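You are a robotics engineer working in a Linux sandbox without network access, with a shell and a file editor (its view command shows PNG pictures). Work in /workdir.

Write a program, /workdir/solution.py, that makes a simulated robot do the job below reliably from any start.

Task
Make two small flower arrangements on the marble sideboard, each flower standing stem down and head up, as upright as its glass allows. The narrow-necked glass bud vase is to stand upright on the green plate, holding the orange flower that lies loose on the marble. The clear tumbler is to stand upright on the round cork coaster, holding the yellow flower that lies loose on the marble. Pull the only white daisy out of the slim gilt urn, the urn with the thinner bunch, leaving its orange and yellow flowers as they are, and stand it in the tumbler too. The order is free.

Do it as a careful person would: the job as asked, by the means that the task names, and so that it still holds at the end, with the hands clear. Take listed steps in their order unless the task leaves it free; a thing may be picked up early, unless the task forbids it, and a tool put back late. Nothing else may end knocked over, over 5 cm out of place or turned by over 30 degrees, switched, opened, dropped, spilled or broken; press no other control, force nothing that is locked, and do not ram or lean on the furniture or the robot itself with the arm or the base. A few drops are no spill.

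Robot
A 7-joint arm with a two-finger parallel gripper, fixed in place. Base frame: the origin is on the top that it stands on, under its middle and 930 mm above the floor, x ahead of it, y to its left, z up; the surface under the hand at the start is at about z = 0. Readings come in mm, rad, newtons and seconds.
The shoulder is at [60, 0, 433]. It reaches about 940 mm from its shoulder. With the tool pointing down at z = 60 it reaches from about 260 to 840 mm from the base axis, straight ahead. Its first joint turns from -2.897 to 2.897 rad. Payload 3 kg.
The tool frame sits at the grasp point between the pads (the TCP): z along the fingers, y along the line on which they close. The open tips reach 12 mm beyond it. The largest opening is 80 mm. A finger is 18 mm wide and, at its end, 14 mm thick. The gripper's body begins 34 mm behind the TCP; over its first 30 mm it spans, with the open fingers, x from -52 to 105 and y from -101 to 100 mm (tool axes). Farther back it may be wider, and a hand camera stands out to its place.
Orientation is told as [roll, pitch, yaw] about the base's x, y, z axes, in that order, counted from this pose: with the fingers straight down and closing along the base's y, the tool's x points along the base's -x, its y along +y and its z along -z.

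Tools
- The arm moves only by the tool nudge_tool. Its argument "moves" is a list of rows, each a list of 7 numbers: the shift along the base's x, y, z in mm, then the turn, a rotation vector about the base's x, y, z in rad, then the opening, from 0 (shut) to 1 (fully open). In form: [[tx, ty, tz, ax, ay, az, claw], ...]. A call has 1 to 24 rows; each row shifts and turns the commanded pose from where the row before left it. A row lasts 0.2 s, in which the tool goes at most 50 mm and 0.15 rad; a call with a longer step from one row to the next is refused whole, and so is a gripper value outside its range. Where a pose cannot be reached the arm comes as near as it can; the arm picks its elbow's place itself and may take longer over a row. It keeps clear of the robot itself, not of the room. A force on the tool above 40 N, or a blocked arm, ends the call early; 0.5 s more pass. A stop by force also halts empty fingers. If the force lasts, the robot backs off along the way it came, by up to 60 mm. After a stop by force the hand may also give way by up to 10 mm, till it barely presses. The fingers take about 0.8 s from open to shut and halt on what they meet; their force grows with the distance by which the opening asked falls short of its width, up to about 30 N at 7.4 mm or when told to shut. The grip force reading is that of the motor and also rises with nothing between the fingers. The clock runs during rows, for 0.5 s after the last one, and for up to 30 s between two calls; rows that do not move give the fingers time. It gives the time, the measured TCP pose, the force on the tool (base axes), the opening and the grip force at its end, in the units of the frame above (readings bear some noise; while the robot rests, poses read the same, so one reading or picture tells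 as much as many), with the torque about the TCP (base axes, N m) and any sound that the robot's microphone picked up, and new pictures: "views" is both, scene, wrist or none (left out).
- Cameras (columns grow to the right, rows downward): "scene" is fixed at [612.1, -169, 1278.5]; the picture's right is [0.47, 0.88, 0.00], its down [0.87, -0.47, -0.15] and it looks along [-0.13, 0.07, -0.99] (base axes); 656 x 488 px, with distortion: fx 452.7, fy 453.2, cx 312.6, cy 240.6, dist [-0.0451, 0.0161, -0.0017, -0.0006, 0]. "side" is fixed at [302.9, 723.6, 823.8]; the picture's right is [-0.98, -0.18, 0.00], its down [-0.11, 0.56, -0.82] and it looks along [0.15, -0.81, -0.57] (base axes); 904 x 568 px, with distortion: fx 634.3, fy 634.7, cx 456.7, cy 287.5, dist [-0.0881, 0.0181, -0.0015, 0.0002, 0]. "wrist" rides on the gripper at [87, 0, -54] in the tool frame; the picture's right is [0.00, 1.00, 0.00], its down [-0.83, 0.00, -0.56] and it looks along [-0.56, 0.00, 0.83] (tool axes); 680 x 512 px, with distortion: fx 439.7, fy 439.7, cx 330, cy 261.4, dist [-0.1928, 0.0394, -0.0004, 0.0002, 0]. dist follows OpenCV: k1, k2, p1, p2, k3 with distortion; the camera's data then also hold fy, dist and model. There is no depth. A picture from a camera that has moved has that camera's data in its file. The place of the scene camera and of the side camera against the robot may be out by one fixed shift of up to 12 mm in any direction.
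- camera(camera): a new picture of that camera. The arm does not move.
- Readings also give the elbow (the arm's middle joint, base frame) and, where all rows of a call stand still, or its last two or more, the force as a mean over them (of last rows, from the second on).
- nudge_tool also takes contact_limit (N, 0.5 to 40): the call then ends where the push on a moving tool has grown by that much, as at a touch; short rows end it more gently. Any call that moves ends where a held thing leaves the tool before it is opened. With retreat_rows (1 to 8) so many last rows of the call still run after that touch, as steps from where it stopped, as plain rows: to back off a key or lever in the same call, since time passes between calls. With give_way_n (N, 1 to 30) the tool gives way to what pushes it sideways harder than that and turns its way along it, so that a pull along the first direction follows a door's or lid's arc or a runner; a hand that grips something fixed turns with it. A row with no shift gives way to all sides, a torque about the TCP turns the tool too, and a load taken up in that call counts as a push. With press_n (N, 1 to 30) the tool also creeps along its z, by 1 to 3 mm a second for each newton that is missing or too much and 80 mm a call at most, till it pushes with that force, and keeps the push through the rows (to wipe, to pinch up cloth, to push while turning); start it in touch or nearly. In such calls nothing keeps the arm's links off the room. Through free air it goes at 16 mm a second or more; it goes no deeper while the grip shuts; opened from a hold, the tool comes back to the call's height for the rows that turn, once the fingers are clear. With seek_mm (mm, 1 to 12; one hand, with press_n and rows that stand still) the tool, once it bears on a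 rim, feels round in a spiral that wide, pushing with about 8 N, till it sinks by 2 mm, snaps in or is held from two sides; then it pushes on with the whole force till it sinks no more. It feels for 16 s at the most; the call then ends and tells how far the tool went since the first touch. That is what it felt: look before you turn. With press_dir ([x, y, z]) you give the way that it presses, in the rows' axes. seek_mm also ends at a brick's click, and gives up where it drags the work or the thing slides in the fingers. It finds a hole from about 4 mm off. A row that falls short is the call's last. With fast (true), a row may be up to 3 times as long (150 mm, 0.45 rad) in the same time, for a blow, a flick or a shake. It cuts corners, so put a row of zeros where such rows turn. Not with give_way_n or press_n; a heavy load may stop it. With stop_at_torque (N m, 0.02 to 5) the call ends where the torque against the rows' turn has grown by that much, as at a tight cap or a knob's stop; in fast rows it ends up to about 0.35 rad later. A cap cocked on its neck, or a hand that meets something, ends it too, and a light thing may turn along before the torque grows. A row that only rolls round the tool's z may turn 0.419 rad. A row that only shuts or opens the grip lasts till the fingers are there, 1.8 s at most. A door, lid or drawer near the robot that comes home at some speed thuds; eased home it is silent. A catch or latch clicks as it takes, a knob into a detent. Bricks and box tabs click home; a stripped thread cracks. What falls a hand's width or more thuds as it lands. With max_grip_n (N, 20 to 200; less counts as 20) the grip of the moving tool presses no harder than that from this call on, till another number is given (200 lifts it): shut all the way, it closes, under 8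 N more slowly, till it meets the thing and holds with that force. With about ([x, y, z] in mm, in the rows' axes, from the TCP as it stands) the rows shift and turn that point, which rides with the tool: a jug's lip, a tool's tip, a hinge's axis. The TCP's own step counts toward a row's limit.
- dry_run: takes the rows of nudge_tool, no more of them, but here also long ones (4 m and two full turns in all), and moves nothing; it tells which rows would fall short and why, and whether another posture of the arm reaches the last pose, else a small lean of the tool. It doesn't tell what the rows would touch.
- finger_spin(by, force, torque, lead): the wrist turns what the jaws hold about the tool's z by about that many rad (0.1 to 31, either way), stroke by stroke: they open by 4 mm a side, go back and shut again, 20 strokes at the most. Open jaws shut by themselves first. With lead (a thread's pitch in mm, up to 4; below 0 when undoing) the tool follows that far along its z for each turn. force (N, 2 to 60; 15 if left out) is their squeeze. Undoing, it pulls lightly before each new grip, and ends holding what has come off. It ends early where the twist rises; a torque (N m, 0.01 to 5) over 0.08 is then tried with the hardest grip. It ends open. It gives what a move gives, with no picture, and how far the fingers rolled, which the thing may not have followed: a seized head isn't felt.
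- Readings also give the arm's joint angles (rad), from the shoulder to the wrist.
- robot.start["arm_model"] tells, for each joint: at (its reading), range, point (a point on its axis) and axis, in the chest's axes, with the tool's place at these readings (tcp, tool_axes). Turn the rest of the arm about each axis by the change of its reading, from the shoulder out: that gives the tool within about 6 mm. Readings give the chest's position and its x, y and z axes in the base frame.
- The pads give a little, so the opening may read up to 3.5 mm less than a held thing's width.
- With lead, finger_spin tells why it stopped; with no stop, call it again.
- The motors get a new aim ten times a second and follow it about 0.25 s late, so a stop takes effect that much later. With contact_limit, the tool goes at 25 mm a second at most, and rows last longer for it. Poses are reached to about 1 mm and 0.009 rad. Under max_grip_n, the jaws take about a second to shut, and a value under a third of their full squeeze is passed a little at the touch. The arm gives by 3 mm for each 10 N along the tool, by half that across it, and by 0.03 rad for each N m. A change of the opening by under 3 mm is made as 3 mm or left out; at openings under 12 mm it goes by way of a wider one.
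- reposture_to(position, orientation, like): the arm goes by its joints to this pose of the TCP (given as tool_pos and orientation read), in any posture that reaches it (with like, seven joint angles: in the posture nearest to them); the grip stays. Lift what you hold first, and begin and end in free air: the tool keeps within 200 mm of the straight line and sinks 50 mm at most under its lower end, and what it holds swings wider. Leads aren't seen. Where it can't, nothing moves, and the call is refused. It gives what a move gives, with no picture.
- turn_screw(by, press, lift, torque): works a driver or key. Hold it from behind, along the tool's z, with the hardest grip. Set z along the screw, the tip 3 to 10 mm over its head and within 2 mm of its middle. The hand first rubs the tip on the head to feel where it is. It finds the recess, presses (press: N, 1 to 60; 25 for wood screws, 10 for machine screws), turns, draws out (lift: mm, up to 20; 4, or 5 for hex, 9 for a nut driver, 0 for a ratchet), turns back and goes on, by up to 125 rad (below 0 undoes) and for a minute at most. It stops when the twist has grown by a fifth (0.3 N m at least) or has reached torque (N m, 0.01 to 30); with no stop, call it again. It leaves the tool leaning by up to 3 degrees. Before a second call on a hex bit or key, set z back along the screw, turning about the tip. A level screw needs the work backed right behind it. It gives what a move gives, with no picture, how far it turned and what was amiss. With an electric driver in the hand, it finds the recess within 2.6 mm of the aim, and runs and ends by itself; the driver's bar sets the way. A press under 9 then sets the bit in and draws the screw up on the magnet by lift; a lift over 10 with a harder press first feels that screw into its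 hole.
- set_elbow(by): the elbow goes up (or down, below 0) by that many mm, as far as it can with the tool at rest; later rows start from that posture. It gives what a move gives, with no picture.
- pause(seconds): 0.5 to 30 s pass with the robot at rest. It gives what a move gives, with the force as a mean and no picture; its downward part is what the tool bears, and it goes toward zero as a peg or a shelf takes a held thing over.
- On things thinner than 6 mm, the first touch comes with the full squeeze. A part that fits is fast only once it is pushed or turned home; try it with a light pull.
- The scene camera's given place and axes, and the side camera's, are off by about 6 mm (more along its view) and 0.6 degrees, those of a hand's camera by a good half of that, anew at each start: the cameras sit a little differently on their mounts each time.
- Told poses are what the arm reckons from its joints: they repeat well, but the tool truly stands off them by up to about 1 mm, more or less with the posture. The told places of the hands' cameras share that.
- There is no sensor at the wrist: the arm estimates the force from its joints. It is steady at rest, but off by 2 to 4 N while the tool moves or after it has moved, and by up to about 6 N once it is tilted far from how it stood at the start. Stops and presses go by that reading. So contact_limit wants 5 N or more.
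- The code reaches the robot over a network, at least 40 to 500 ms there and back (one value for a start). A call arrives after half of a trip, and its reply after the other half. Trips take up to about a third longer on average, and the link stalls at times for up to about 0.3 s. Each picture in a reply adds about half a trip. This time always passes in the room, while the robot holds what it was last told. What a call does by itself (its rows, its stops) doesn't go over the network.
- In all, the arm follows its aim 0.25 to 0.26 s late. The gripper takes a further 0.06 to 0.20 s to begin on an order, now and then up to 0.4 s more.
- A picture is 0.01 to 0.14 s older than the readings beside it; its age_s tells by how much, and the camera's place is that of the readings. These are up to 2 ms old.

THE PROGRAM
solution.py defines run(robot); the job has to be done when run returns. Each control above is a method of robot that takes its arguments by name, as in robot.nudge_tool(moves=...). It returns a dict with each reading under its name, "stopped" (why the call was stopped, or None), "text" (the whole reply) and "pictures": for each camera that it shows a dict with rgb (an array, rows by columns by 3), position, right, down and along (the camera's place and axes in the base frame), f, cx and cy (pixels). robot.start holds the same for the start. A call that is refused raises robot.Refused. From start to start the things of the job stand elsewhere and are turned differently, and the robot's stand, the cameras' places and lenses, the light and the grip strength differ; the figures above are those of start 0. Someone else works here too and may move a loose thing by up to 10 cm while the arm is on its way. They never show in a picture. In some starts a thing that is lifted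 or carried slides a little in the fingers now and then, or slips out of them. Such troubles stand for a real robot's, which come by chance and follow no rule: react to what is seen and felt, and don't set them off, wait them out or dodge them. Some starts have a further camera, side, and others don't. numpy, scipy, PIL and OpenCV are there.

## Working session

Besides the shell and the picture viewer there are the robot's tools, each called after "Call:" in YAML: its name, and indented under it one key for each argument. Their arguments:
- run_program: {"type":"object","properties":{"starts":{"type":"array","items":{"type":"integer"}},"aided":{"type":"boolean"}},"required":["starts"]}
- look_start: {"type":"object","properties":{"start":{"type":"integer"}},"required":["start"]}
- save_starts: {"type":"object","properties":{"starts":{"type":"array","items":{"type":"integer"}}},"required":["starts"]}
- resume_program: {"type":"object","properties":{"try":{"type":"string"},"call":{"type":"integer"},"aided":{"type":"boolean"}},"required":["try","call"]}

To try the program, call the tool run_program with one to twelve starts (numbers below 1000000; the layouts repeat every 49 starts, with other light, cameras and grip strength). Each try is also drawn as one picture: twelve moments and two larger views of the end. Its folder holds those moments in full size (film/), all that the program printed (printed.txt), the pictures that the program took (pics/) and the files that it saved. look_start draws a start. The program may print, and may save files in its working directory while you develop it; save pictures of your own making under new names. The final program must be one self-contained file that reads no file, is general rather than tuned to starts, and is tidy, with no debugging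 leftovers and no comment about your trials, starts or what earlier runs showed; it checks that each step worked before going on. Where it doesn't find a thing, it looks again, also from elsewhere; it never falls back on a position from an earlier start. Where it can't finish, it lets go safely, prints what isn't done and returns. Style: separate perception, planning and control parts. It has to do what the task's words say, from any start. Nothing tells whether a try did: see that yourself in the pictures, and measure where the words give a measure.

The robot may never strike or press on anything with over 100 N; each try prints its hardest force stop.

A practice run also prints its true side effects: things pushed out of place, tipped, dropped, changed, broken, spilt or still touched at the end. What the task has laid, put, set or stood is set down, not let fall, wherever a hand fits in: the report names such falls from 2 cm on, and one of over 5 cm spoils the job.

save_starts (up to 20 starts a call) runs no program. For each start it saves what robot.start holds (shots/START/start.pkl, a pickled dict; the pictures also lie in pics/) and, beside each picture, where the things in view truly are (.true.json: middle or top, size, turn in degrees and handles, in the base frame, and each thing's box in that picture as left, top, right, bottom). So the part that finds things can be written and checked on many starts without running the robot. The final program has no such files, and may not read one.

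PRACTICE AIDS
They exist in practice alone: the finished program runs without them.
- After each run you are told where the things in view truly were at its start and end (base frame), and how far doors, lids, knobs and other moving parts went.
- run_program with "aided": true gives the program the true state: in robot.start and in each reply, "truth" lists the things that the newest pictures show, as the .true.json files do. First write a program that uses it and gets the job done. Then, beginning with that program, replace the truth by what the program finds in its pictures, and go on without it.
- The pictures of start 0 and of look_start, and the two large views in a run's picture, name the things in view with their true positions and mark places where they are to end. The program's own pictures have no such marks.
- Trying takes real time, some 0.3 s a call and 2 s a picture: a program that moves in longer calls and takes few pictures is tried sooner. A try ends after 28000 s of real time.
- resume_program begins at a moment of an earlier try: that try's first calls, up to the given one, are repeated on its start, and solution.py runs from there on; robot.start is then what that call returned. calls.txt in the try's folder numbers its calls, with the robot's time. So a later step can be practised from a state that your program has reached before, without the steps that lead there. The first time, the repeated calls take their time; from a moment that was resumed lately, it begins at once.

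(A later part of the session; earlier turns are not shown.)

View /workdir/v/m1.png

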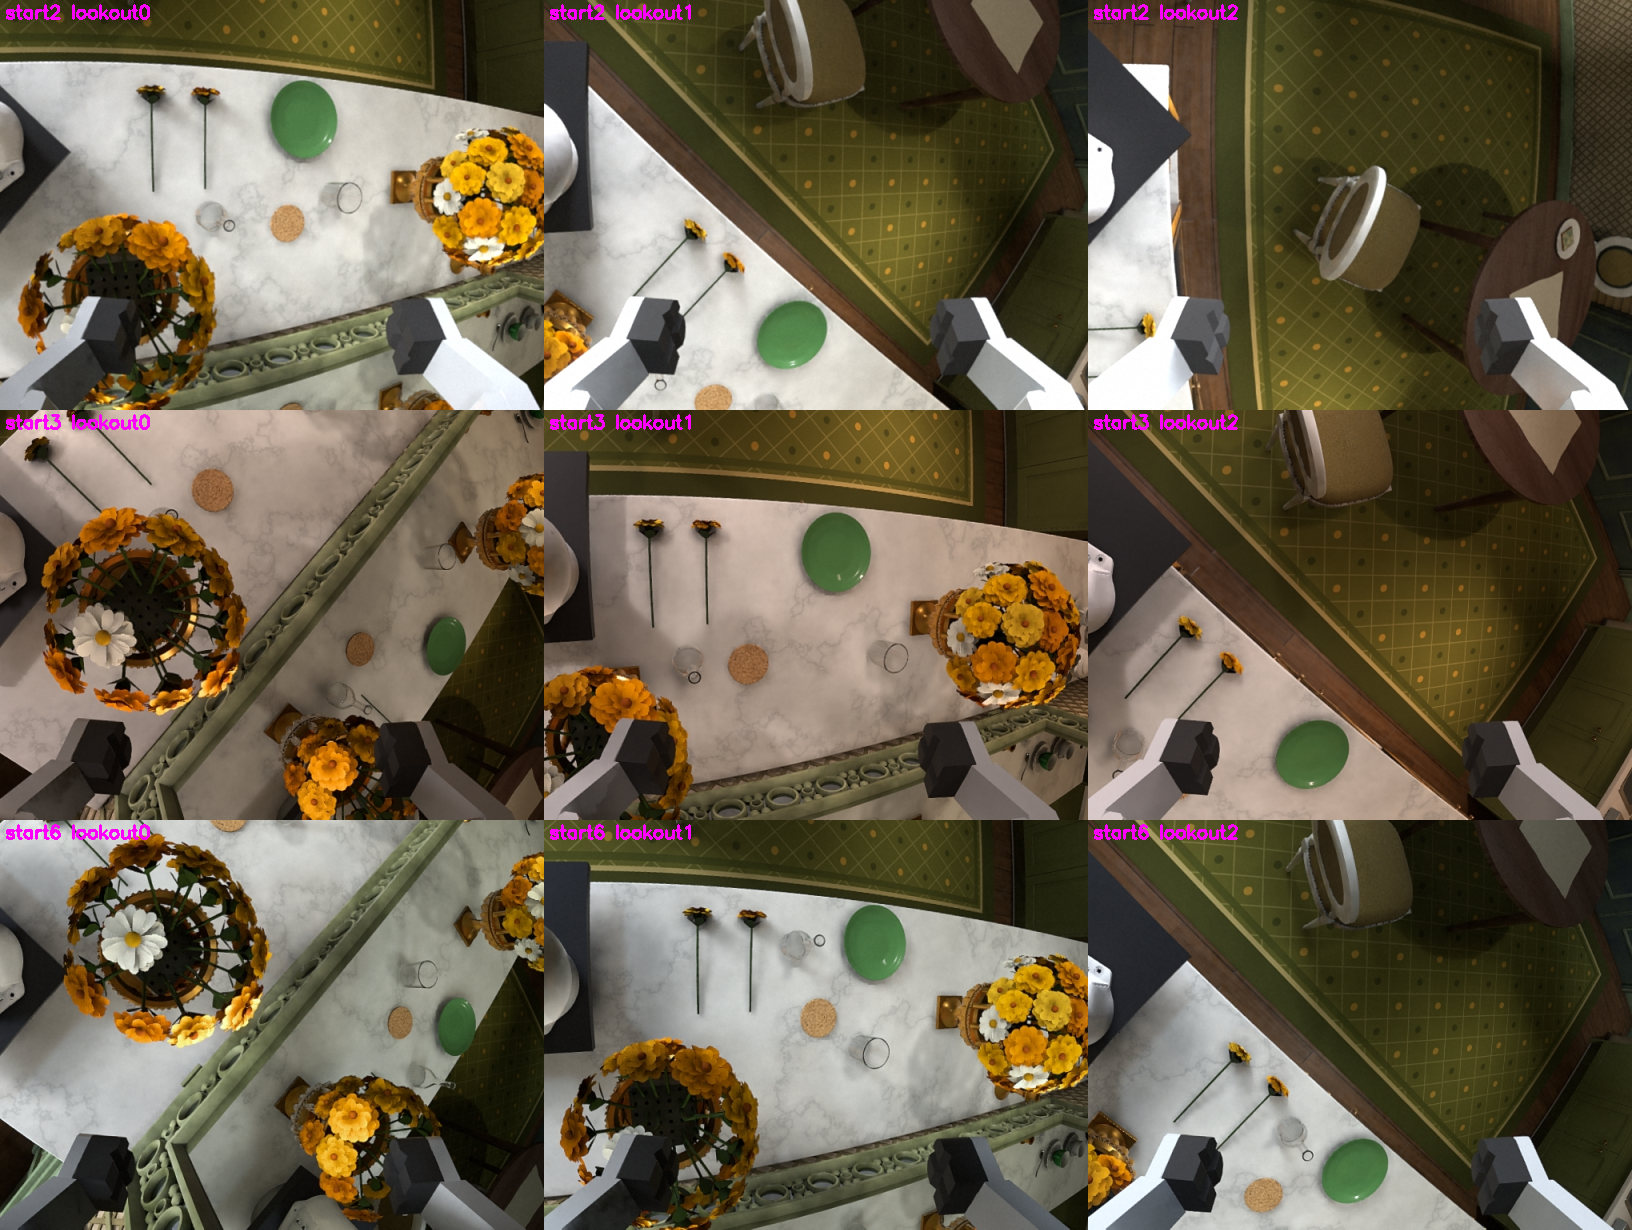

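```bash
cd /workdir && ls && wc -l src/*.py x/*.py && cat src/00_head.py src/10_geometry.py src/15_things.py src/20_camera.py
```

```text
base.py
carve.npz
dev.py
f1.txt
f2.txt
feas.py
kin_test.py
lg.py
mont.py
pics
runs
shots
solution.py
src
start0
summ.py
summ2.py
t.py
truelay.py
v
x
   16 src/00_head.py
  116 src/10_geometry.py
  130 src/15_things.py
   51 src/20_camera.py
  112 src/30_arm.py
  144 src/32_room.py
  226 src/34_search.py
  248 src/36_moves.py
   86 src/40_control.py
   37 x/common.py
   13 x/e1.py
   19 x/e2.py
   38 x/e3.py
   51 x/e3run.py
   21 x/e4run.py
   28 x/e5run.py
   34 x/e6run.py
  152 x/job0.py
 1522 total
"""Makes two small flower arrangements on a marble sideboard.

The parts, in order: geometry, the things and their sizes, perception (pictures
to places), planning (places to motions), control (motions to robot calls) and
the job itself, which looks, acts and checks step by step.
"""

import heapq
from dataclasses import dataclass, field

import cv2
import numpy as np
from scipy import ndimage, optimize
from scipy.spatial.transform import Rotation


# =============================================================================
# Geometry (mm and rad, base frame; a pose is a 4 x 4 matrix)
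# =============================================================================

UP = np.array([0.0, 0.0, 1.0])
TOOL_DOWN = np.diag([-1.0, 1.0, -1.0])


def unit(v):
    v = np.asarray(v, float)
    return v / np.maximum(np.linalg.norm(v, axis=-1, keepdims=True), 1e-12)


def norm(v):
    return float(np.linalg.norm(v))


def at_height(p, z):
    return np.array([p[0], p[1], z], float)


def level_gap(a, b):
    return float(np.hypot(a[0] - b[0], a[1] - b[1]))


def heading(angle):
    return np.array([np.cos(angle), np.sin(angle), 0.0])


def leaning(azimuth, tilt):
    """The downward direction, tilted towards an azimuth."""
    return heading(azimuth) * np.sin(tilt) - UP * np.cos(tilt)


def bearing(v):
    return float(np.arctan2(v[1], v[0]))


def wrap(angle):
    return (angle + np.pi) % (2 * np.pi) - np.pi


def angle_between(a, b):
    return float(np.arccos(np.clip(unit(a) @ unit(b), -1, 1)))


def turn(axis, angle):
    return Rotation.from_rotvec(unit(axis) * angle).as_matrix()


def turn_between(a, b):
    """The shortest turn that takes direction a to direction b."""
    return turn(np.cross(a, b), angle_between(a, b))


def rotvec(matrix):
    return Rotation.from_matrix(matrix).as_rotvec()


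def make_pose(axes, position):
    pose = np.eye(4)
    pose[:3, :3] = axes
    pose[:3, 3] = position
    return pose


def tool_axes(along, closing):
    """Tool axes with the fingers along one direction, closing as near as may be along another."""
    z = unit(along)
    y = unit(closing - (closing @ z) * z)
    return np.column_stack([np.cross(y, z), y, z])


def shifted(pose, shift):
    return make_pose(pose[:3, :3], pose[:3, 3] + shift)


def turned_about(pose, matrix, pivot):
    return make_pose(matrix @ pose[:3, :3], pivot + matrix @ (pose[:3, 3] - pivot))


def to_base(pose, points):
    return np.asarray(points, float) @ pose[:3, :3].T + pose[:3, 3]


def to_local(pose, points):
    return (np.asarray(points, float) - pose[:3, 3]) @ pose[:3, :3]


def blend(a, b, part):
    step = Rotation.from_rotvec(rotvec(b[:3, :3] @ a[:3, :3].T) * part).as_matrix()
    return make_pose(step @ a[:3, :3], a[:3, 3] + part * (b[:3, 3] - a[:3, 3]))


def pose_gap(a, b):
    return norm(b[:3, 3] - a[:3, 3]), norm(rotvec(b[:3, :3] @ a[:3, :3].T))


def poses_between(a, b, step_mm, step_rad):
    distance, angle = pose_gap(a, b)
    count = max(1, int(np.ceil(max(distance / step_mm, angle / step_rad))))
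    return [blend(a, b, (k + 1) / count) for k in range(count)]


def circle_points(centre, radius, count):
    angles = np.linspace(0, 2 * np.pi, count, endpoint=False)
    return centre + radius * np.column_stack([np.cos(angles), np.sin(angles), np.zeros(count)])


def nearest_to_rays(origins, directions):
    """The point that lies nearest to some rays, and its greatest distance from one."""
    across = [np.eye(3) - np.outer(d, d) for d in unit(directions)]
    point = np.linalg.lstsq(sum(across), sum(m @ o for m, o in zip(across, origins)), rcond=None)[0]
    return point, max(norm(m @ (point - o)) for m, o in zip(across, origins))


# =============================================================================
# The things and their sizes
# =============================================================================

@dataclass(frozen=True)
class Round:
    """A round thing, known in pictures by the circle of its upper edge."""
    name: str
    radius: float
    height: float
    floor: float    # height of the face that it carries things on
    rings: tuple    # its outline, as rings: inner, outer, low, high, rounding


@dataclass(frozen=True)
class Urn:
    name: str
    bunch_radius: float
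    bunch_height: float
    rings: tuple


@dataclass(frozen=True)
class Kind:
    """A kind of flower. Lengths run along the stem from its tip."""
    name: str
    length: float   # to the middle of the head
    knee: float     # to the bend in the stem
    bend: float
    hold: float     # to where the fingers take it


VASE = Round('bud vase', 11.3, 150.0, 12.0, ((0, 15, 0, 68, 20), (0, 0, 60, 138, 14)))
TUMBLER = Round('tumbler', 39.0, 92.0, 12.0, ((0, 38, 0, 90, 3),))
PLATE = Round('green plate', 100.0, 19.0, 6.0, ((0, 96, 0, 4, 3), (75, 97, 0, 17, 3)))
COASTER = Round('cork coaster', 50.0, 6.0, 6.0, ((0, 48, 0, 4, 2),))
SWAY = Round('room that a flower may fall into', 0.0, 0.0, 0.0, ((0, 150, 130, 240, 45),))
SUPPORT = {VASE: PLATE, TUMBLER: COASTER}
TUMBLER_TAPER = 0.06

SLIM_URN = Urn('slim urn', 140.0, 325.0, ((0, 72, 0, 100, 5), (0, 70, 120, 240, 30),
                                          (0, 108, 290, 300, 36), (116, 116, 330, 366, 31)))
FULL_URN = Urn('full urn', 178.0, 330.0, ((0, 72, 0, 100, 5), (0, 80, 130, 240, 35), (0, 0, 330, 330, 182)))
HOLDER_FLOOR, HOLDER_TOP, BUNCH_TOP = 184.0, 236.0, 397.0

ORANGE = Kind('orange flower', 222.0, 120.0, 0.0, 172.0)
YELLOW = Kind('yellow flower', 222.0, 120.0, 0.0, 172.0)
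DAISY = Kind('white daisy', 262.0, 120.0, 0.218, 208.0)
GLASS_FOR = {YELLOW: TUMBLER, DAISY: TUMBLER, ORANGE: VASE}
STEM_RADIUS, HEAD_RADIUS = 2.5, 33.0
LEAF_DEPTH = 30.0       # the leaves begin this far below the middle of a head
RESTING_HEAD = 22.5     # the middle of a lying flower's head above the marble
MIRROR_FRAME = 62.0     # how far the mirror's frame stands out from the wall


@dataclass
class Flower:
    """A flower's frame has its origin at the tip, z up the stem and x the way that the stem bends."""
    kind: Kind
    frame: np.ndarray

    @classmethod
    def pointing(cls, kind, tip, axis, bend_way):
        return cls(kind, make_pose(tool_axes(axis, np.cross(axis, bend_way)), tip))

    @property
    def tip(self):
        return self.frame[:3, 3]

    @property
    def axis(self):
        return self.frame[:3, 2]

    @property
    def upper_axis(self):
        return self.axis * np.cos(self.kind.bend) + self.frame[:3, 0] * np.sin(self.kind.bend)

    @property
    def head(self):
        return self.at(self.kind.length)

    def at(self, distance):
        lower = np.minimum(distance, self.kind.knee)
        return self.tip + np.multiply.outer(lower, self.axis) + np.multiply.outer(distance - lower, self.upper_axis)

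    def moved(self, pose):
        return Flower(self.kind, pose @ self.frame)

    def in_frame(self, pose):
        return self.moved(np.linalg.inv(pose))


@dataclass
class Marble:
    """The sideboard's top: a strip between the wall and the front edge."""
    outward: np.ndarray
    back: float
    front: float

    def holds(self, points, margin=0.0):
        depth = np.asarray(points) @ self.outward
        return (depth > self.back + margin) & (depth < self.front - margin)


@dataclass
class Layout:
    """Where things are believed to be. A place is the middle of a thing's foot."""
    marble: Marble = None
    urns: dict = field(default_factory=dict)
    places: dict = field(default_factory=dict)
    flowers: dict = field(default_factory=dict)

    def ground(self, point):
        """The height at which a glass would stand at a point."""
        for support in SUPPORT.values():
            if support in self.places and level_gap(point, self.places[support]) < support.radius:
                return support.floor
        return 0.0

    def holder_of(self, flower):
        """The glass or urn that a flower stands in, if any."""
        if flower.axis[2] > 0.5:
            for glass in SUPPORT:
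                if glass in self.places and level_gap(flower.tip, self.places[glass]) < 36 and flower.tip[2] < 50:
                    return glass
            if level_gap(flower.tip, self.urns[SLIM_URN]) < 60 and flower.tip[2] < HOLDER_TOP:
                return SLIM_URN
        return None


# =============================================================================
# Perception: pictures
# =============================================================================

class View:
    """A picture with its camera."""

    def __init__(self, picture):
        self.rgb = np.ascontiguousarray(np.asarray(picture['rgb'])[:, :, :3], np.uint8)
        self.eye = np.array(picture['position'], float)
        self.axes = Rotation.from_matrix(
            np.column_stack([picture['right'], picture['down'], picture['along']])).as_matrix()
        self.focal = np.array([picture['f'], picture.get('fy', picture['f'])], float)
        self.middle = np.array([picture['cx'], picture['cy']], float)
        self.dist = np.array(picture.get('dist', np.zeros(5)), float)
        self.size = np.array(self.rgb.shape[1::-1])

    def distort(self, flat):
        k1, k2, p1, p2, k3 = self.dist
        x, y = flat[..., 0], flat[..., 1]
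        r2 = x * x + y * y
        gain = 1 + r2 * (k1 + r2 * (k2 + r2 * k3))
        return np.stack([x * gain + 2 * p1 * x * y + p2 * (r2 + 2 * x * x),
                         y * gain + 2 * p2 * x * y + p1 * (r2 + 2 * y * y)], axis=-1)

    def project(self, points):
        """Pixels (column, row) of points; those behind the camera fall far outside."""
        local = (np.asarray(points, float) - self.eye) @ self.axes
        flat = np.clip(local[..., :2] / np.maximum(local[..., 2:], 1e-3), -3, 3)
        return np.where(local[..., 2:] > 1, self.distort(flat) * self.focal + self.middle, -1e3)

    def rays(self, pixels):
        target = (np.asarray(pixels, float) - self.middle) / self.focal
        flat = target.copy()
        for _ in range(20):
            flat += target - self.distort(flat)
        return unit(np.concatenate([flat, np.ones_like(flat[..., :1])], axis=-1)) @ self.axes.T

    def on_level(self, pixels, z):
        """Where the rays of pixels meet the level plane at height z."""
        rays = self.rays(pixels)
        return self.eye + rays * (z - self.eye[2]) / np.minimum(rays[..., 2:], -1e-3)

    def shows(self, points, border=2):
        pixels = self.project(points)
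        return np.all((pixels > border) & (pixels < self.size - 1 - border), axis=-1)

    def mm_per_pixel(self, point):
        return norm(point - self.eye) / self.focal[0]
```

```bash
cd /workdir && cat src/30_arm.py src/32_room.py src/34_search.py
```

```text
# =============================================================================
# Planning: the arm's kinematics
# =============================================================================

SHOULDER = np.array([60.0, 0.0, 433.0])
UPPER_ARM, ELBOW_OFFSET, FOREARM, WRIST_OFFSET, HAND_LENGTH = 316.0, 82.5, 384.0, 88.0, 207.0
JOINT_LOW = np.array([-2.862, -1.727, -2.862, 0.105, -2.862, -0.575, -3.647])
JOINT_HIGH = np.array([2.862, 1.727, 2.862, 3.036, 2.862, 3.124, 2.076])
QUARTER = np.array([[1.0, 0, 0], [0, 0, -1], [0, 1, 0]])
LINK_TWIST = [np.eye(3), QUARTER.T, QUARTER, QUARTER, QUARTER.T, QUARTER, QUARTER]
LINK_SHIFT = np.array([SHOULDER, [0, 0, 0], [0, -UPPER_ARM, 0], [ELBOW_OFFSET, 0, 0],
                       [-ELBOW_OFFSET, FOREARM, 0], [0, 0, 0], [WRIST_OFFSET, -HAND_LENGTH, 0]])
JOINT_SIGN = np.array([1, 1, 1, -1, 1, -1, 1.0])
JOINT_ZERO = np.array([0, 0, 0, 0, 0, np.pi, np.pi])


def about_z(angles):
    out = np.zeros(np.shape(angles) + (3, 3))
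    out[..., 0, 0] = out[..., 1, 1] = np.cos(angles)
    out[..., 1, 0] = np.sin(angles)
    out[..., 0, 1] = -out[..., 1, 0]
    out[..., 2, 2] = 1
    return out


def link_frames(joints):
    """Axes (n, 7, 3, 3) and origins (n, 7, 3) of the links; the last link is the tool."""
    spins = about_z(np.atleast_2d(joints) * JOINT_SIGN + JOINT_ZERO)
    axes, origins = np.empty_like(spins), np.empty(spins.shape[:3])
    frame, origin = np.eye(3), np.zeros(3)
    for k in range(7):
        origin = origin + frame @ LINK_SHIFT[k]
        frame = frame @ LINK_TWIST[k] @ spins[:, k]
        axes[:, k], origins[:, k] = frame, origin
    return axes, origins


def tool_pose(joints):
    axes, origins = link_frames(joints)
    return make_pose(axes[0, 6], origins[0, 6])


def joint_margin(joints):
    return np.minimum(joints - JOINT_LOW, JOINT_HIGH - joints).min(axis=-1)


def elbow_angle(span):
    """The fourth joint's angle that puts the wrist so far from the shoulder, and whether there is one."""
    upper, fore = np.hypot(UPPER_ARM, ELBOW_OFFSET), np.hypot(FOREARM, ELBOW_OFFSET)
    cos_bend = (span ** 2 - upper ** 2 - fore ** 2) / (2 * upper * fore)
    straight = np.arctan2(ELBOW_OFFSET, UPPER_ARM) + np.arctan2(ELBOW_OFFSET, FOREARM)
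    return straight + np.arccos(np.clip(cos_bend, -1, 1)), np.abs(cos_bend) < 1


def greatest_bend(pose):
    """The fourth joint's greatest angle at a tool pose: the less, the more stretched the arm."""
    x, y, z = to_local(pose, SHOULDER)
    return float(elbow_angle(np.hypot(np.hypot(x, y) - WRIST_OFFSET, z + HAND_LENGTH))[0])


def postures(pose, margin=0.1, step=0.12):
    """Joint angles (n, 7) that reach a tool pose, sampled over the last joint's range."""
    q7 = np.tile(np.arange(JOINT_LOW[6] + margin, JOINT_HIGH[6] - margin, step), 2)
    branch = np.repeat([1.0, -1.0], len(q7) // 2)
    frame6 = pose[:3, :3] @ about_z(-q7 - np.pi) @ QUARTER.T
    back = SHOULDER - (pose[:3, 3] - frame6 @ LINK_SHIFT[6])
    q4, within_reach = elbow_angle(np.linalg.norm(back, axis=1))
    vx = UPPER_ARM * np.sin(q4) + ELBOW_OFFSET * (1 - np.cos(q4))
    vy = -UPPER_ARM * np.cos(q4) - ELBOW_OFFSET * np.sin(q4) - FOREARM
    local = np.einsum('nij,ni->nj', frame6, back)
    sin5 = local[:, 2] / vx
    q5 = np.arctan2(sin5, branch * np.sqrt(np.maximum(1 - sin5 ** 2, 0)))
    spin6 = np.arctan2(vy, vx * np.cos(q5)) - np.arctan2(local[:, 1], local[:, 0])
    q6 = wrap(np.pi - spin6 - 1.3) + 1.3
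    frame3 = frame6 @ about_z(-spin6) @ QUARTER.T @ about_z(-q5) @ QUARTER @ about_z(q4) @ QUARTER.T
    q1 = np.arctan2(frame3[:, 1, 2], frame3[:, 0, 2])
    q2 = np.arccos(np.clip(frame3[:, 2, 2], -1, 1))
    q3 = np.arctan2(frame3[:, 2, 1], -frame3[:, 2, 0])
    exists = within_reach & (np.abs(sin5) < 1)
    forward = np.column_stack([q1, q2, q3, q4, q5, q6, q7])[exists]
    backward = np.column_stack([wrap(q1 + np.pi), -q2, wrap(q3 + np.pi), q4, q5, q6, q7])[exists]
    found = np.vstack([forward, backward])
    return found[joint_margin(found) > margin]


def jacobians(axes, origins):
    """How the tool moves (in m) and turns for each joint: (n, 6, 7)."""
    spin = axes[:, :, :, 2] * JOINT_SIGN[:, None]
    move = np.cross(spin, origins[:, 6:7] - origins) / 1000
    return np.concatenate([move, spin], axis=2).transpose(0, 2, 1)


def follow(joints, poses):
    """Postures (steps, n, 7) that follow tool poses with least joint motion, and the worst miss in mm."""
    joints = np.atleast_2d(joints).copy()
    track, worst = [], np.zeros(len(joints))
    for pose in poses:
        for attempt in range(4):
            axes, origins = link_frames(joints)
            twist = 0.5 * np.cross(axes[:, 6].transpose(0, 2, 1), pose[:3, :3].T).sum(1)
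            error = np.hstack([(pose[:3, 3] - origins[:, 6]) / 1000, twist])
            miss = np.linalg.norm(error * [1000, 1000, 1000, 200, 200, 200], axis=1)
            if attempt == 3 or miss.max() < 0.3:
                break
            jac = jacobians(axes, origins)
            gain = np.linalg.solve(jac @ jac.transpose(0, 2, 1) + 2e-4 * np.eye(6), error[:, :, None])
            joints = joints + np.clip((jac.transpose(0, 2, 1) @ gain)[:, :, 0], -0.3, 0.3)
        worst = np.maximum(worst, miss)
        track.append(joints)
    return np.array(track), worst


# =============================================================================
# Planning: clearance
# =============================================================================

# Balls that cover the arm: link, centre in the link's frame, radius.
ARM_BALLS = np.array([
    (0, 0, -65, 0, 66), (1, 0, 0, 65, 66), (1, 0, -60, 30, 66), (1, 0, -130, 0, 64), (1, 0, -190, 0, 62),
    (2, 0, 0, -80, 62), (2, 35, 25, -40, 62), (2, 82, 55, 0, 64),
    (3, 0, 0, 55, 64), (3, -40, 45, 25, 62), (3, -82, 100, 0, 62),
    (4, 0, 0, -235, 62), (4, 0, 30, -190, 56), (4, 0, 65, -145, 44), (4, 0, 85, -100, 38), (4, 0, 88, -55, 40),
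    (4, 0, 80, 0, 58), (4, 0, 35, 0, 54),
    (5, 0, 0, 5, 54), (5, 45, 12, 0, 54), (5, 88, 38, 0, 52), (5, 88, -15, 0, 50)], float)
ARM_LINKS = ARM_BALLS[:, 0].astype(int)
TRUNK_BALLS, LIMB_BALLS, WRIST_BALLS = slice(0, 5), slice(0, 16), slice(13, None)

# Balls that cover the gripper's body and its camera, in the tool frame.
PALM_BALLS = np.array(
    [(0, y, -52, 21) for y in np.linspace(-84, 84, 7)] + [(0, y, -84, 28) for y in np.linspace(-78, 78, 5)]
    + [(-36, 0, -60, 27), (92, 0, -65, 22), (56, 0, -82, 13), (0, 0, -135, 48), (0, -62, -128, 32), (0, 75, -112, 22)])
FULL_OPENING = 80.0
PAD_MIDDLE = 3.0    # the middle of the pads lies this far beyond the TCP
NO_LOAD = np.zeros((0, 4))

# The robot's own stand, foot and camera pole.
STAND_MIDDLE, STAND_HALF = np.array([-22.0, 42.0, 0.0]), np.array([175.0, 175.0, 102.0])
POLE_AT, POLE_RADIUS = np.array([-150.0, 170.0]), 30.0
FOOT_BALLS = np.array([(25, 0, 150, 115), (60, 0, 240, 70), (60, 0, 310, 68), (60, 0, 380, 66)], float)
CEILING = 1120.0


class Hand:
    """The gripper at some opening, with what it holds, as balls in the tool frame."""

    def __init__(self, opening=FULL_OPENING, load=NO_LOAD, near_top=False):
        half = opening / 2
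        fingers = [(0, side * (half + 7), 3, 11.5) for side in (1, -1)]
        fingers += [(0, side * (half + 15), -18, 15) for side in (1, -1)]
        self.balls = np.vstack([PALM_BALLS, fingers, load])
        self.top_slack = np.zeros(len(self.balls))
        self.top_slack[len(PALM_BALLS):] = 25.0 if near_top else 0.0


class Room:
    """What the arm must keep off: rings about upright axes, rods, the marble and the wall."""

    def __init__(self, rings=(), rods=(), wall=None):
        self.rings = np.array(rings, np.float32).reshape(-1, 7)   # x, y, inner, outer, low, high, rounding
        self.rods = np.array(rods, np.float32).reshape(-1, 7)     # one end, other end, radius
        self.wall = wall                                          # normal into the room, offset

    def distance(self, points):
        """From points to the nearest thing that stands on the marble or behind it."""
        points = np.asarray(points, np.float32)
        x, y, z = (points[..., k, None] for k in range(3))
        nearest = CEILING - points[..., 2]
        if self.wall is not None:
            nearest = np.minimum(nearest, points @ self.wall[0] - self.wall[1])
        if len(self.rings):
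            cx, cy, inner, outer, low, high, rounding = self.rings.T
            out = np.sqrt((x - cx) ** 2 + (y - cy) ** 2)
            side = np.maximum(np.where(inner > 0, inner, -outer) - out, out - outer)
            over = np.maximum(low - z, z - high)
            gap = np.sqrt(np.maximum(side, 0) ** 2 + np.maximum(over, 0) ** 2) + np.minimum(np.maximum(side, over), 0)
            nearest = np.minimum(nearest, (gap - rounding).min(axis=-1))
        if len(self.rods):
            ax, ay, az, bx, by, bz, radius = self.rods.T
            x, y, z, bx, by, bz = x - ax, y - ay, z - az, bx - ax, by - ay, bz - az
            part = np.clip((x * bx + y * by + z * bz) / (bx * bx + by * by + bz * bz + 1e-6), 0, 1)
            gap = np.sqrt((x - part * bx) ** 2 + (y - part * by) ** 2 + (z - part * bz) ** 2)
            nearest = np.minimum(nearest, (gap - radius).min(axis=-1))
        return nearest


def stand_distance(points):
    beyond = np.abs(points - STAND_MIDDLE) - STAND_HALF
    box = np.linalg.norm(np.maximum(beyond, 0), axis=-1) + np.minimum(beyond.max(-1), 0)
    return np.minimum(box, np.linalg.norm(points[..., :2] - POLE_AT, axis=-1) - POLE_RADIUS)


def ball_gap(centres, radii, other_centres, other_radii):
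    """The least gap between two sets of balls, for each of n postures."""
    squared = ((centres ** 2).sum(-1)[:, :, None] + (other_centres ** 2).sum(-1)[:, None, :]
               - 2 * centres @ other_centres.transpose(0, 2, 1))
    return (np.sqrt(np.maximum(squared, 0)) - radii[:, None] - other_radii).min(axis=(1, 2))


def hand_clearance(centres, room, hand):
    free = np.minimum(np.minimum(room.distance(centres), stand_distance(centres)), centres[..., 2] + hand.top_slack)
    return (free - hand.balls[:, 3]).min(axis=-1)


def ball_centres(joints, hand):
    """Where the balls of the arm and those of the hand are, for each posture."""
    axes, origins = link_frames(joints)
    arm = origins[:, ARM_LINKS] + np.einsum('nkij,kj->nki', axes[:, ARM_LINKS], ARM_BALLS[:, 1:4])
    return arm, origins[:, 6:7] + hand.balls[:, :3] @ axes[:, 6].transpose(0, 2, 1)


def clearance(joints, room, hand):
    """The free space in mm round the arm and round the hand, for each posture."""
    arm, tool = ball_centres(joints, hand)
    radii, foot = ARM_BALLS[:, 4], FOOT_BALLS[None, :, :3]
    arm_free = (np.minimum(np.minimum(room.distance(arm), stand_distance(arm)), arm[..., 2]) - radii).min(axis=1)
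    arm_free = np.minimum.reduce([
        arm_free, ball_gap(arm[:, WRIST_BALLS], radii[WRIST_BALLS], arm[:, TRUNK_BALLS], radii[TRUNK_BALLS]),
        ball_gap(arm[:, WRIST_BALLS], radii[WRIST_BALLS], foot, FOOT_BALLS[:, 3])])
    hand_free = np.minimum.reduce([
        hand_clearance(tool, room, hand), ball_gap(tool, hand.balls[:, 3], foot, FOOT_BALLS[:, 3]),
        ball_gap(tool, hand.balls[:, 3], arm[:, LIMB_BALLS], radii[LIMB_BALLS] - 12)])
    return arm_free, hand_free


def room_of(layout, without=()):
    """The obstacles of a layout, but for the named things."""
    rings, rods = [], []
    for thing, place in [*layout.urns.items(), *layout.places.items()]:
        if thing not in without:
            rings += [(place[0], place[1], inner, outer, low + place[2], high + place[2], rounding)
                      for inner, outer, low, high, rounding in thing.rings]
    for kind, flower in layout.flowers.items():
        if kind not in without:
            knee = flower.at(kind.knee)
            rods += [(*flower.tip, *knee, STEM_RADIUS), (*knee, *flower.head, STEM_RADIUS),
                     (*flower.head, *flower.head, HEAD_RADIUS - 5)]
    wall = layout.marble and (layout.marble.outward, layout.marble.back + MIRROR_FRAME)
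    return Room(rings, rods, wall)


def glass_load(glass, foot, pose):
    """Balls, in the frame of a tool pose, that cover a glass with its foot at some place."""
    if glass is VASE:
        balls = [(foot + UP * z, r) for z, r in ((55, 36), (100, 18))]
        balls += [(p, 14) for p in circle_points(foot + UP * 13, 22, 6)]
    else:
        balls = [(p, 19) for z in (18, 72) for p in circle_points(foot + UP * z, 23, 7)]
    return np.array([(*to_local(pose, centre), radius) for centre, radius in balls])


def flower_load(held, beyond=0.0):
    """Balls that cover a flower given in the tool frame, from some distance along its stem on."""
    stem = held.at(np.arange(beyond + 3, held.kind.hold - 10, 14.0))
    return np.vstack([np.column_stack([stem, np.full(len(stem), 3.0)]), [*held.head, HEAD_RADIUS - 8]])


# =============================================================================
# Planning: choosing a posture and a way to it
# =============================================================================

@dataclass
class Leg:
    """A straight move of the tool to a pose."""
    pose: np.ndarray
    room: Room
    hand: Hand


@dataclass
class Manoeuvre:
    """Straight moves that begin at the first leg's pose; cost tells how unwelcome it is."""
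    legs: list
    cost: float = 0.0
    note: object = None
    joints: np.ndarray = None       # the posture to begin in, once chosen
    last_joints: np.ndarray = None

    @property
    def poses(self):
        return [leg.pose for leg in self.legs]


LEAST_ARM_GAP, LEAST_HAND_GAP, LEAST_JOINT_MARGIN, LEAST_BEND = 12.0, 3.0, 0.08, 0.68
GOOD_ENOUGH = 0.2
JOINT_WEIGHT = np.array([1.0, 1.0, 0.8, 0.8, 0.5, 0.5, 0.3])


def tightness(gap, wanted, least):
    """A cost that grows as a gap falls below the wanted one, and is infinite below the least."""
    return np.where(gap < least, np.inf, (np.maximum(wanted - gap, 0) / (wanted - least)) ** 2)


def hand_cost(gap):
    return 4 * tightness(gap, 30.0, LEAST_HAND_GAP)


def stretch_cost(bend):
    return 3 * tightness(bend, 1.1, LEAST_BEND)


def posture_cost(track, room, hand):
    """The worst costs along a track (steps, n, 7): of the arm, the hand, the joints' ends and the stretch."""
    arm_gap, hand_gap = (gap.reshape(track.shape[:2]).min(0) for gap in clearance(track.reshape(-1, 7), room, hand))
    return np.array([4 * tightness(arm_gap, 55.0, LEAST_ARM_GAP), hand_cost(hand_gap),
                     3 * tightness(joint_margin(track).min(0), 0.4, LEAST_JOINT_MARGIN),
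                     stretch_cost(track[..., 3].min(0))])


def rehearse(legs, joints, budget):
    """The cost of the legs from each of some postures, and the postures at their end.

    A posture is given up as soon as it costs more than its budget.
    """
    worst = posture_cost(joints[None], legs[0].room, legs[0].hand)
    last = joints.copy()
    for before, leg in zip(legs, legs[1:]):
        alive = np.flatnonzero(worst.sum(0) < budget)
        if not len(alive):
            break
        track, miss = follow(last[alive], poses_between(before.pose, leg.pose, 25.0, 0.15))
        worst[:, alive] = np.maximum(worst[:, alive], posture_cost(track, leg.room, leg.hand))
        worst[0, alive[miss > 1.5]] = np.inf
        last[alive] = track[-1]
    return np.where(worst.sum(0) < budget, worst.sum(0), np.inf), last


def least_cost(manoeuvre):
    """A lower bound on a manoeuvre's cost, from the poses of the hand alone."""
    cost = manoeuvre.cost + float(stretch_cost(min(greatest_bend(pose) for pose in manoeuvre.poses)))
    if not np.isfinite(cost):
        return cost
    gap = min(hand_clearance(to_base(leg.pose, leg.hand.balls[:, :3]), leg.room, leg.hand) for leg in manoeuvre.legs)
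    return cost + float(hand_cost(gap))


def ranked(manoeuvres, now, count=1, stay=False):
    """The cheapest manoeuvres that the arm can do, each with its posture; with stay, from the posture now.

    The search ends when no manoeuvre that is left can be markedly cheaper.
    """
    queue = [(m.cost, False, k) for k, m in enumerate(manoeuvres)]
    heapq.heapify(queue)
    best = []
    while queue:
        bound, bounded, k = heapq.heappop(queue)
        limit = best[count - 1].cost if len(best) >= count else np.inf
        if not bound < limit - GOOD_ENOUGH:
            break
        option = manoeuvres[k]
        if not bounded:
            heapq.heappush(queue, (least_cost(option), True, k))
            continue
        joints = now[None] if stay else postures(option.legs[0].pose)
        if not len(joints):
            continue
        cost = option.cost + 0.25 * np.linalg.norm((joints - now) * JOINT_WEIGHT, axis=1)
        cost += 0 if stay else 0.1 * joints[:, 2] ** 2
        effort, last = rehearse(option.legs, joints, limit - cost)
        pick = int(np.argmin(cost + effort))
        if np.isfinite(effort[pick]):
            best.append(Manoeuvre(option.legs, (cost + effort)[pick], option.note, joints[pick], last[pick]))
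            best.sort(key=lambda m: m.cost)
    return best[:count]


def cheapest(manoeuvres, now, stay=False):
    return next(iter(ranked(manoeuvres, now, 1, stay)), None)


def best_with_sequel(options, sequel_of, fair_cost=1.0):
    """Of some ranked manoeuvres, the one that costs least together with what has to follow it."""
    best, least = None, np.inf
    for option in options:
        if option.cost + fair_cost >= least:
            break
        sequel = sequel_of(option)
        if sequel is not None and option.cost + sequel.cost < least:
            best, least = option, option.cost + sequel.cost
    return best


class Transit:
    """Finds a free way between two postures, as a list of postures joined by straight joint motions.

    The way keeps three gaps: to the room, to the marble's top, and to its front edge from within.
    """

    EASE = np.array([30.0, 150.0, 100.0])   # near its ends a way may be as tight as they are

    def __init__(self, start, goal, room, hand, marble, wanted):
        self.ends, self.room, self.hand, self.marble = np.array([start, goal]), room, hand, marble
        self.wanted, self.end_gaps = np.array(wanted), self.gaps(self.ends)
        self.random = np.random.default_rng(1)

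    def gaps(self, joints):
        arm_gap, hand_gap = clearance(joints, self.room, self.hand)
        tool = ball_centres(joints, self.hand)[1]
        height = (tool[..., 2] - self.hand.balls[:, 3]).min(axis=1)
        within = self.marble.front - tool[:, -1] @ self.marble.outward if self.marble else np.full(len(joints), 1e3)
        return np.column_stack([np.minimum(arm_gap - 10, hand_gap), height, within])

    def free(self, joints):
        away = np.linalg.norm((joints[:, None] - self.ends) * JOINT_WEIGHT, axis=2)[..., None]
        needed = np.minimum(self.wanted, (self.end_gaps - 1.5 + self.EASE * away).min(axis=1))
        return (self.gaps(joints) >= needed).all(axis=1)

    def reach(self, a, b):
        """How far the straight way from a to b is free: the posture there, and whether it is b."""
        count = int(np.linalg.norm((b - a) * JOINT_WEIGHT) / 0.03) + 2
        steps = np.linspace(a, b, count)
        blocked = np.flatnonzero(~self.free(steps))
        return (b, True) if not len(blocked) else (steps[max(blocked[0] - 2, 0)], False)

    def grow(self, tree, target):
        nodes, parents = tree
        near = int(np.argmin((((np.array(nodes) - target) * JOINT_WEIGHT) ** 2).sum(1)))
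        node, arrived = self.reach(nodes[near], target)
        if arrived or norm(node - nodes[near]) > 0.04:
            nodes.append(node)
            parents.append(near)
            return node, arrived
        return None, False

    def sample(self, tree):
        if self.random.random() < 0.5:
            around = tree[0][self.random.integers(len(tree[0]))]
        else:
            around = self.ends[0] + self.random.random() * (self.ends[1] - self.ends[0])
        spread = self.random.choice([0.15, 0.3, 0.6])
        return np.clip(around + self.random.normal(size=7) * spread / JOINT_WEIGHT, JOINT_LOW + 0.15, JOINT_HIGH - 0.15)

    def shorten(self, path):
        for _ in range(60):
            if len(path) == 2:
                break
            i, j = sorted(self.random.choice(len(path) - 1, 2, replace=False))
            a = path[i] + self.random.random() * (path[i + 1] - path[i])
            b = path[j] + self.random.random() * (path[j + 1] - path[j])
            if self.reach(a, b)[1]:
                path = path[:i + 1] + [a, b] + path[j + 1:]
        short, i = [path[0]], 0
        while i < len(path) - 1:
            i = next((j for j in range(len(path) - 1, i + 1, -1) if self.reach(path[i], path[j])[1]), i + 1)
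            short.append(path[i])
        return short

    def find(self, tries):
        if self.reach(*self.ends)[1]:
            return list(self.ends)
        trees = [([end], [-1]) for end in self.ends]
        for k in range(tries):
            node, _ = self.grow(trees[k % 2], self.sample(trees[k % 2]))
            if node is not None and self.grow(trees[1 - k % 2], node)[1]:
                halves = []
                for nodes, parents in trees:
                    half, index = [], len(nodes) - 1
                    while index >= 0:
                        half.append(nodes[index])
                        index = parents[index]
                    halves.append(half)
                return self.shorten(halves[0][::-1] + halves[1][1:])
        return None


def find_way(start, goal, room, hand, marble=None):
    """A way with as wide a berth as can be had; given the marble, it keeps the hand above it if it can."""
    for wanted, tries in (((35, 175, 40), 400), ((20, 100, 20), 600), ((20, 0, -np.inf), 600), ((8, 0, -np.inf), 1500)):
        way = Transit(start, goal, room, hand, marble, wanted).find(tries)
        if way is not None:
            return way
    return None


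def short_hops(way):
    """Splits a way into hops in which the tool stays near a straight line."""
    hops = []
    for a, b in zip(way, way[1:]):
        count = int(np.ceil(max(np.abs((b - a) * JOINT_WEIGHT).max() / 0.6, 1e-6)))
        hops += list(np.linspace(a, b, count + 1)[1:])
    return hops
```

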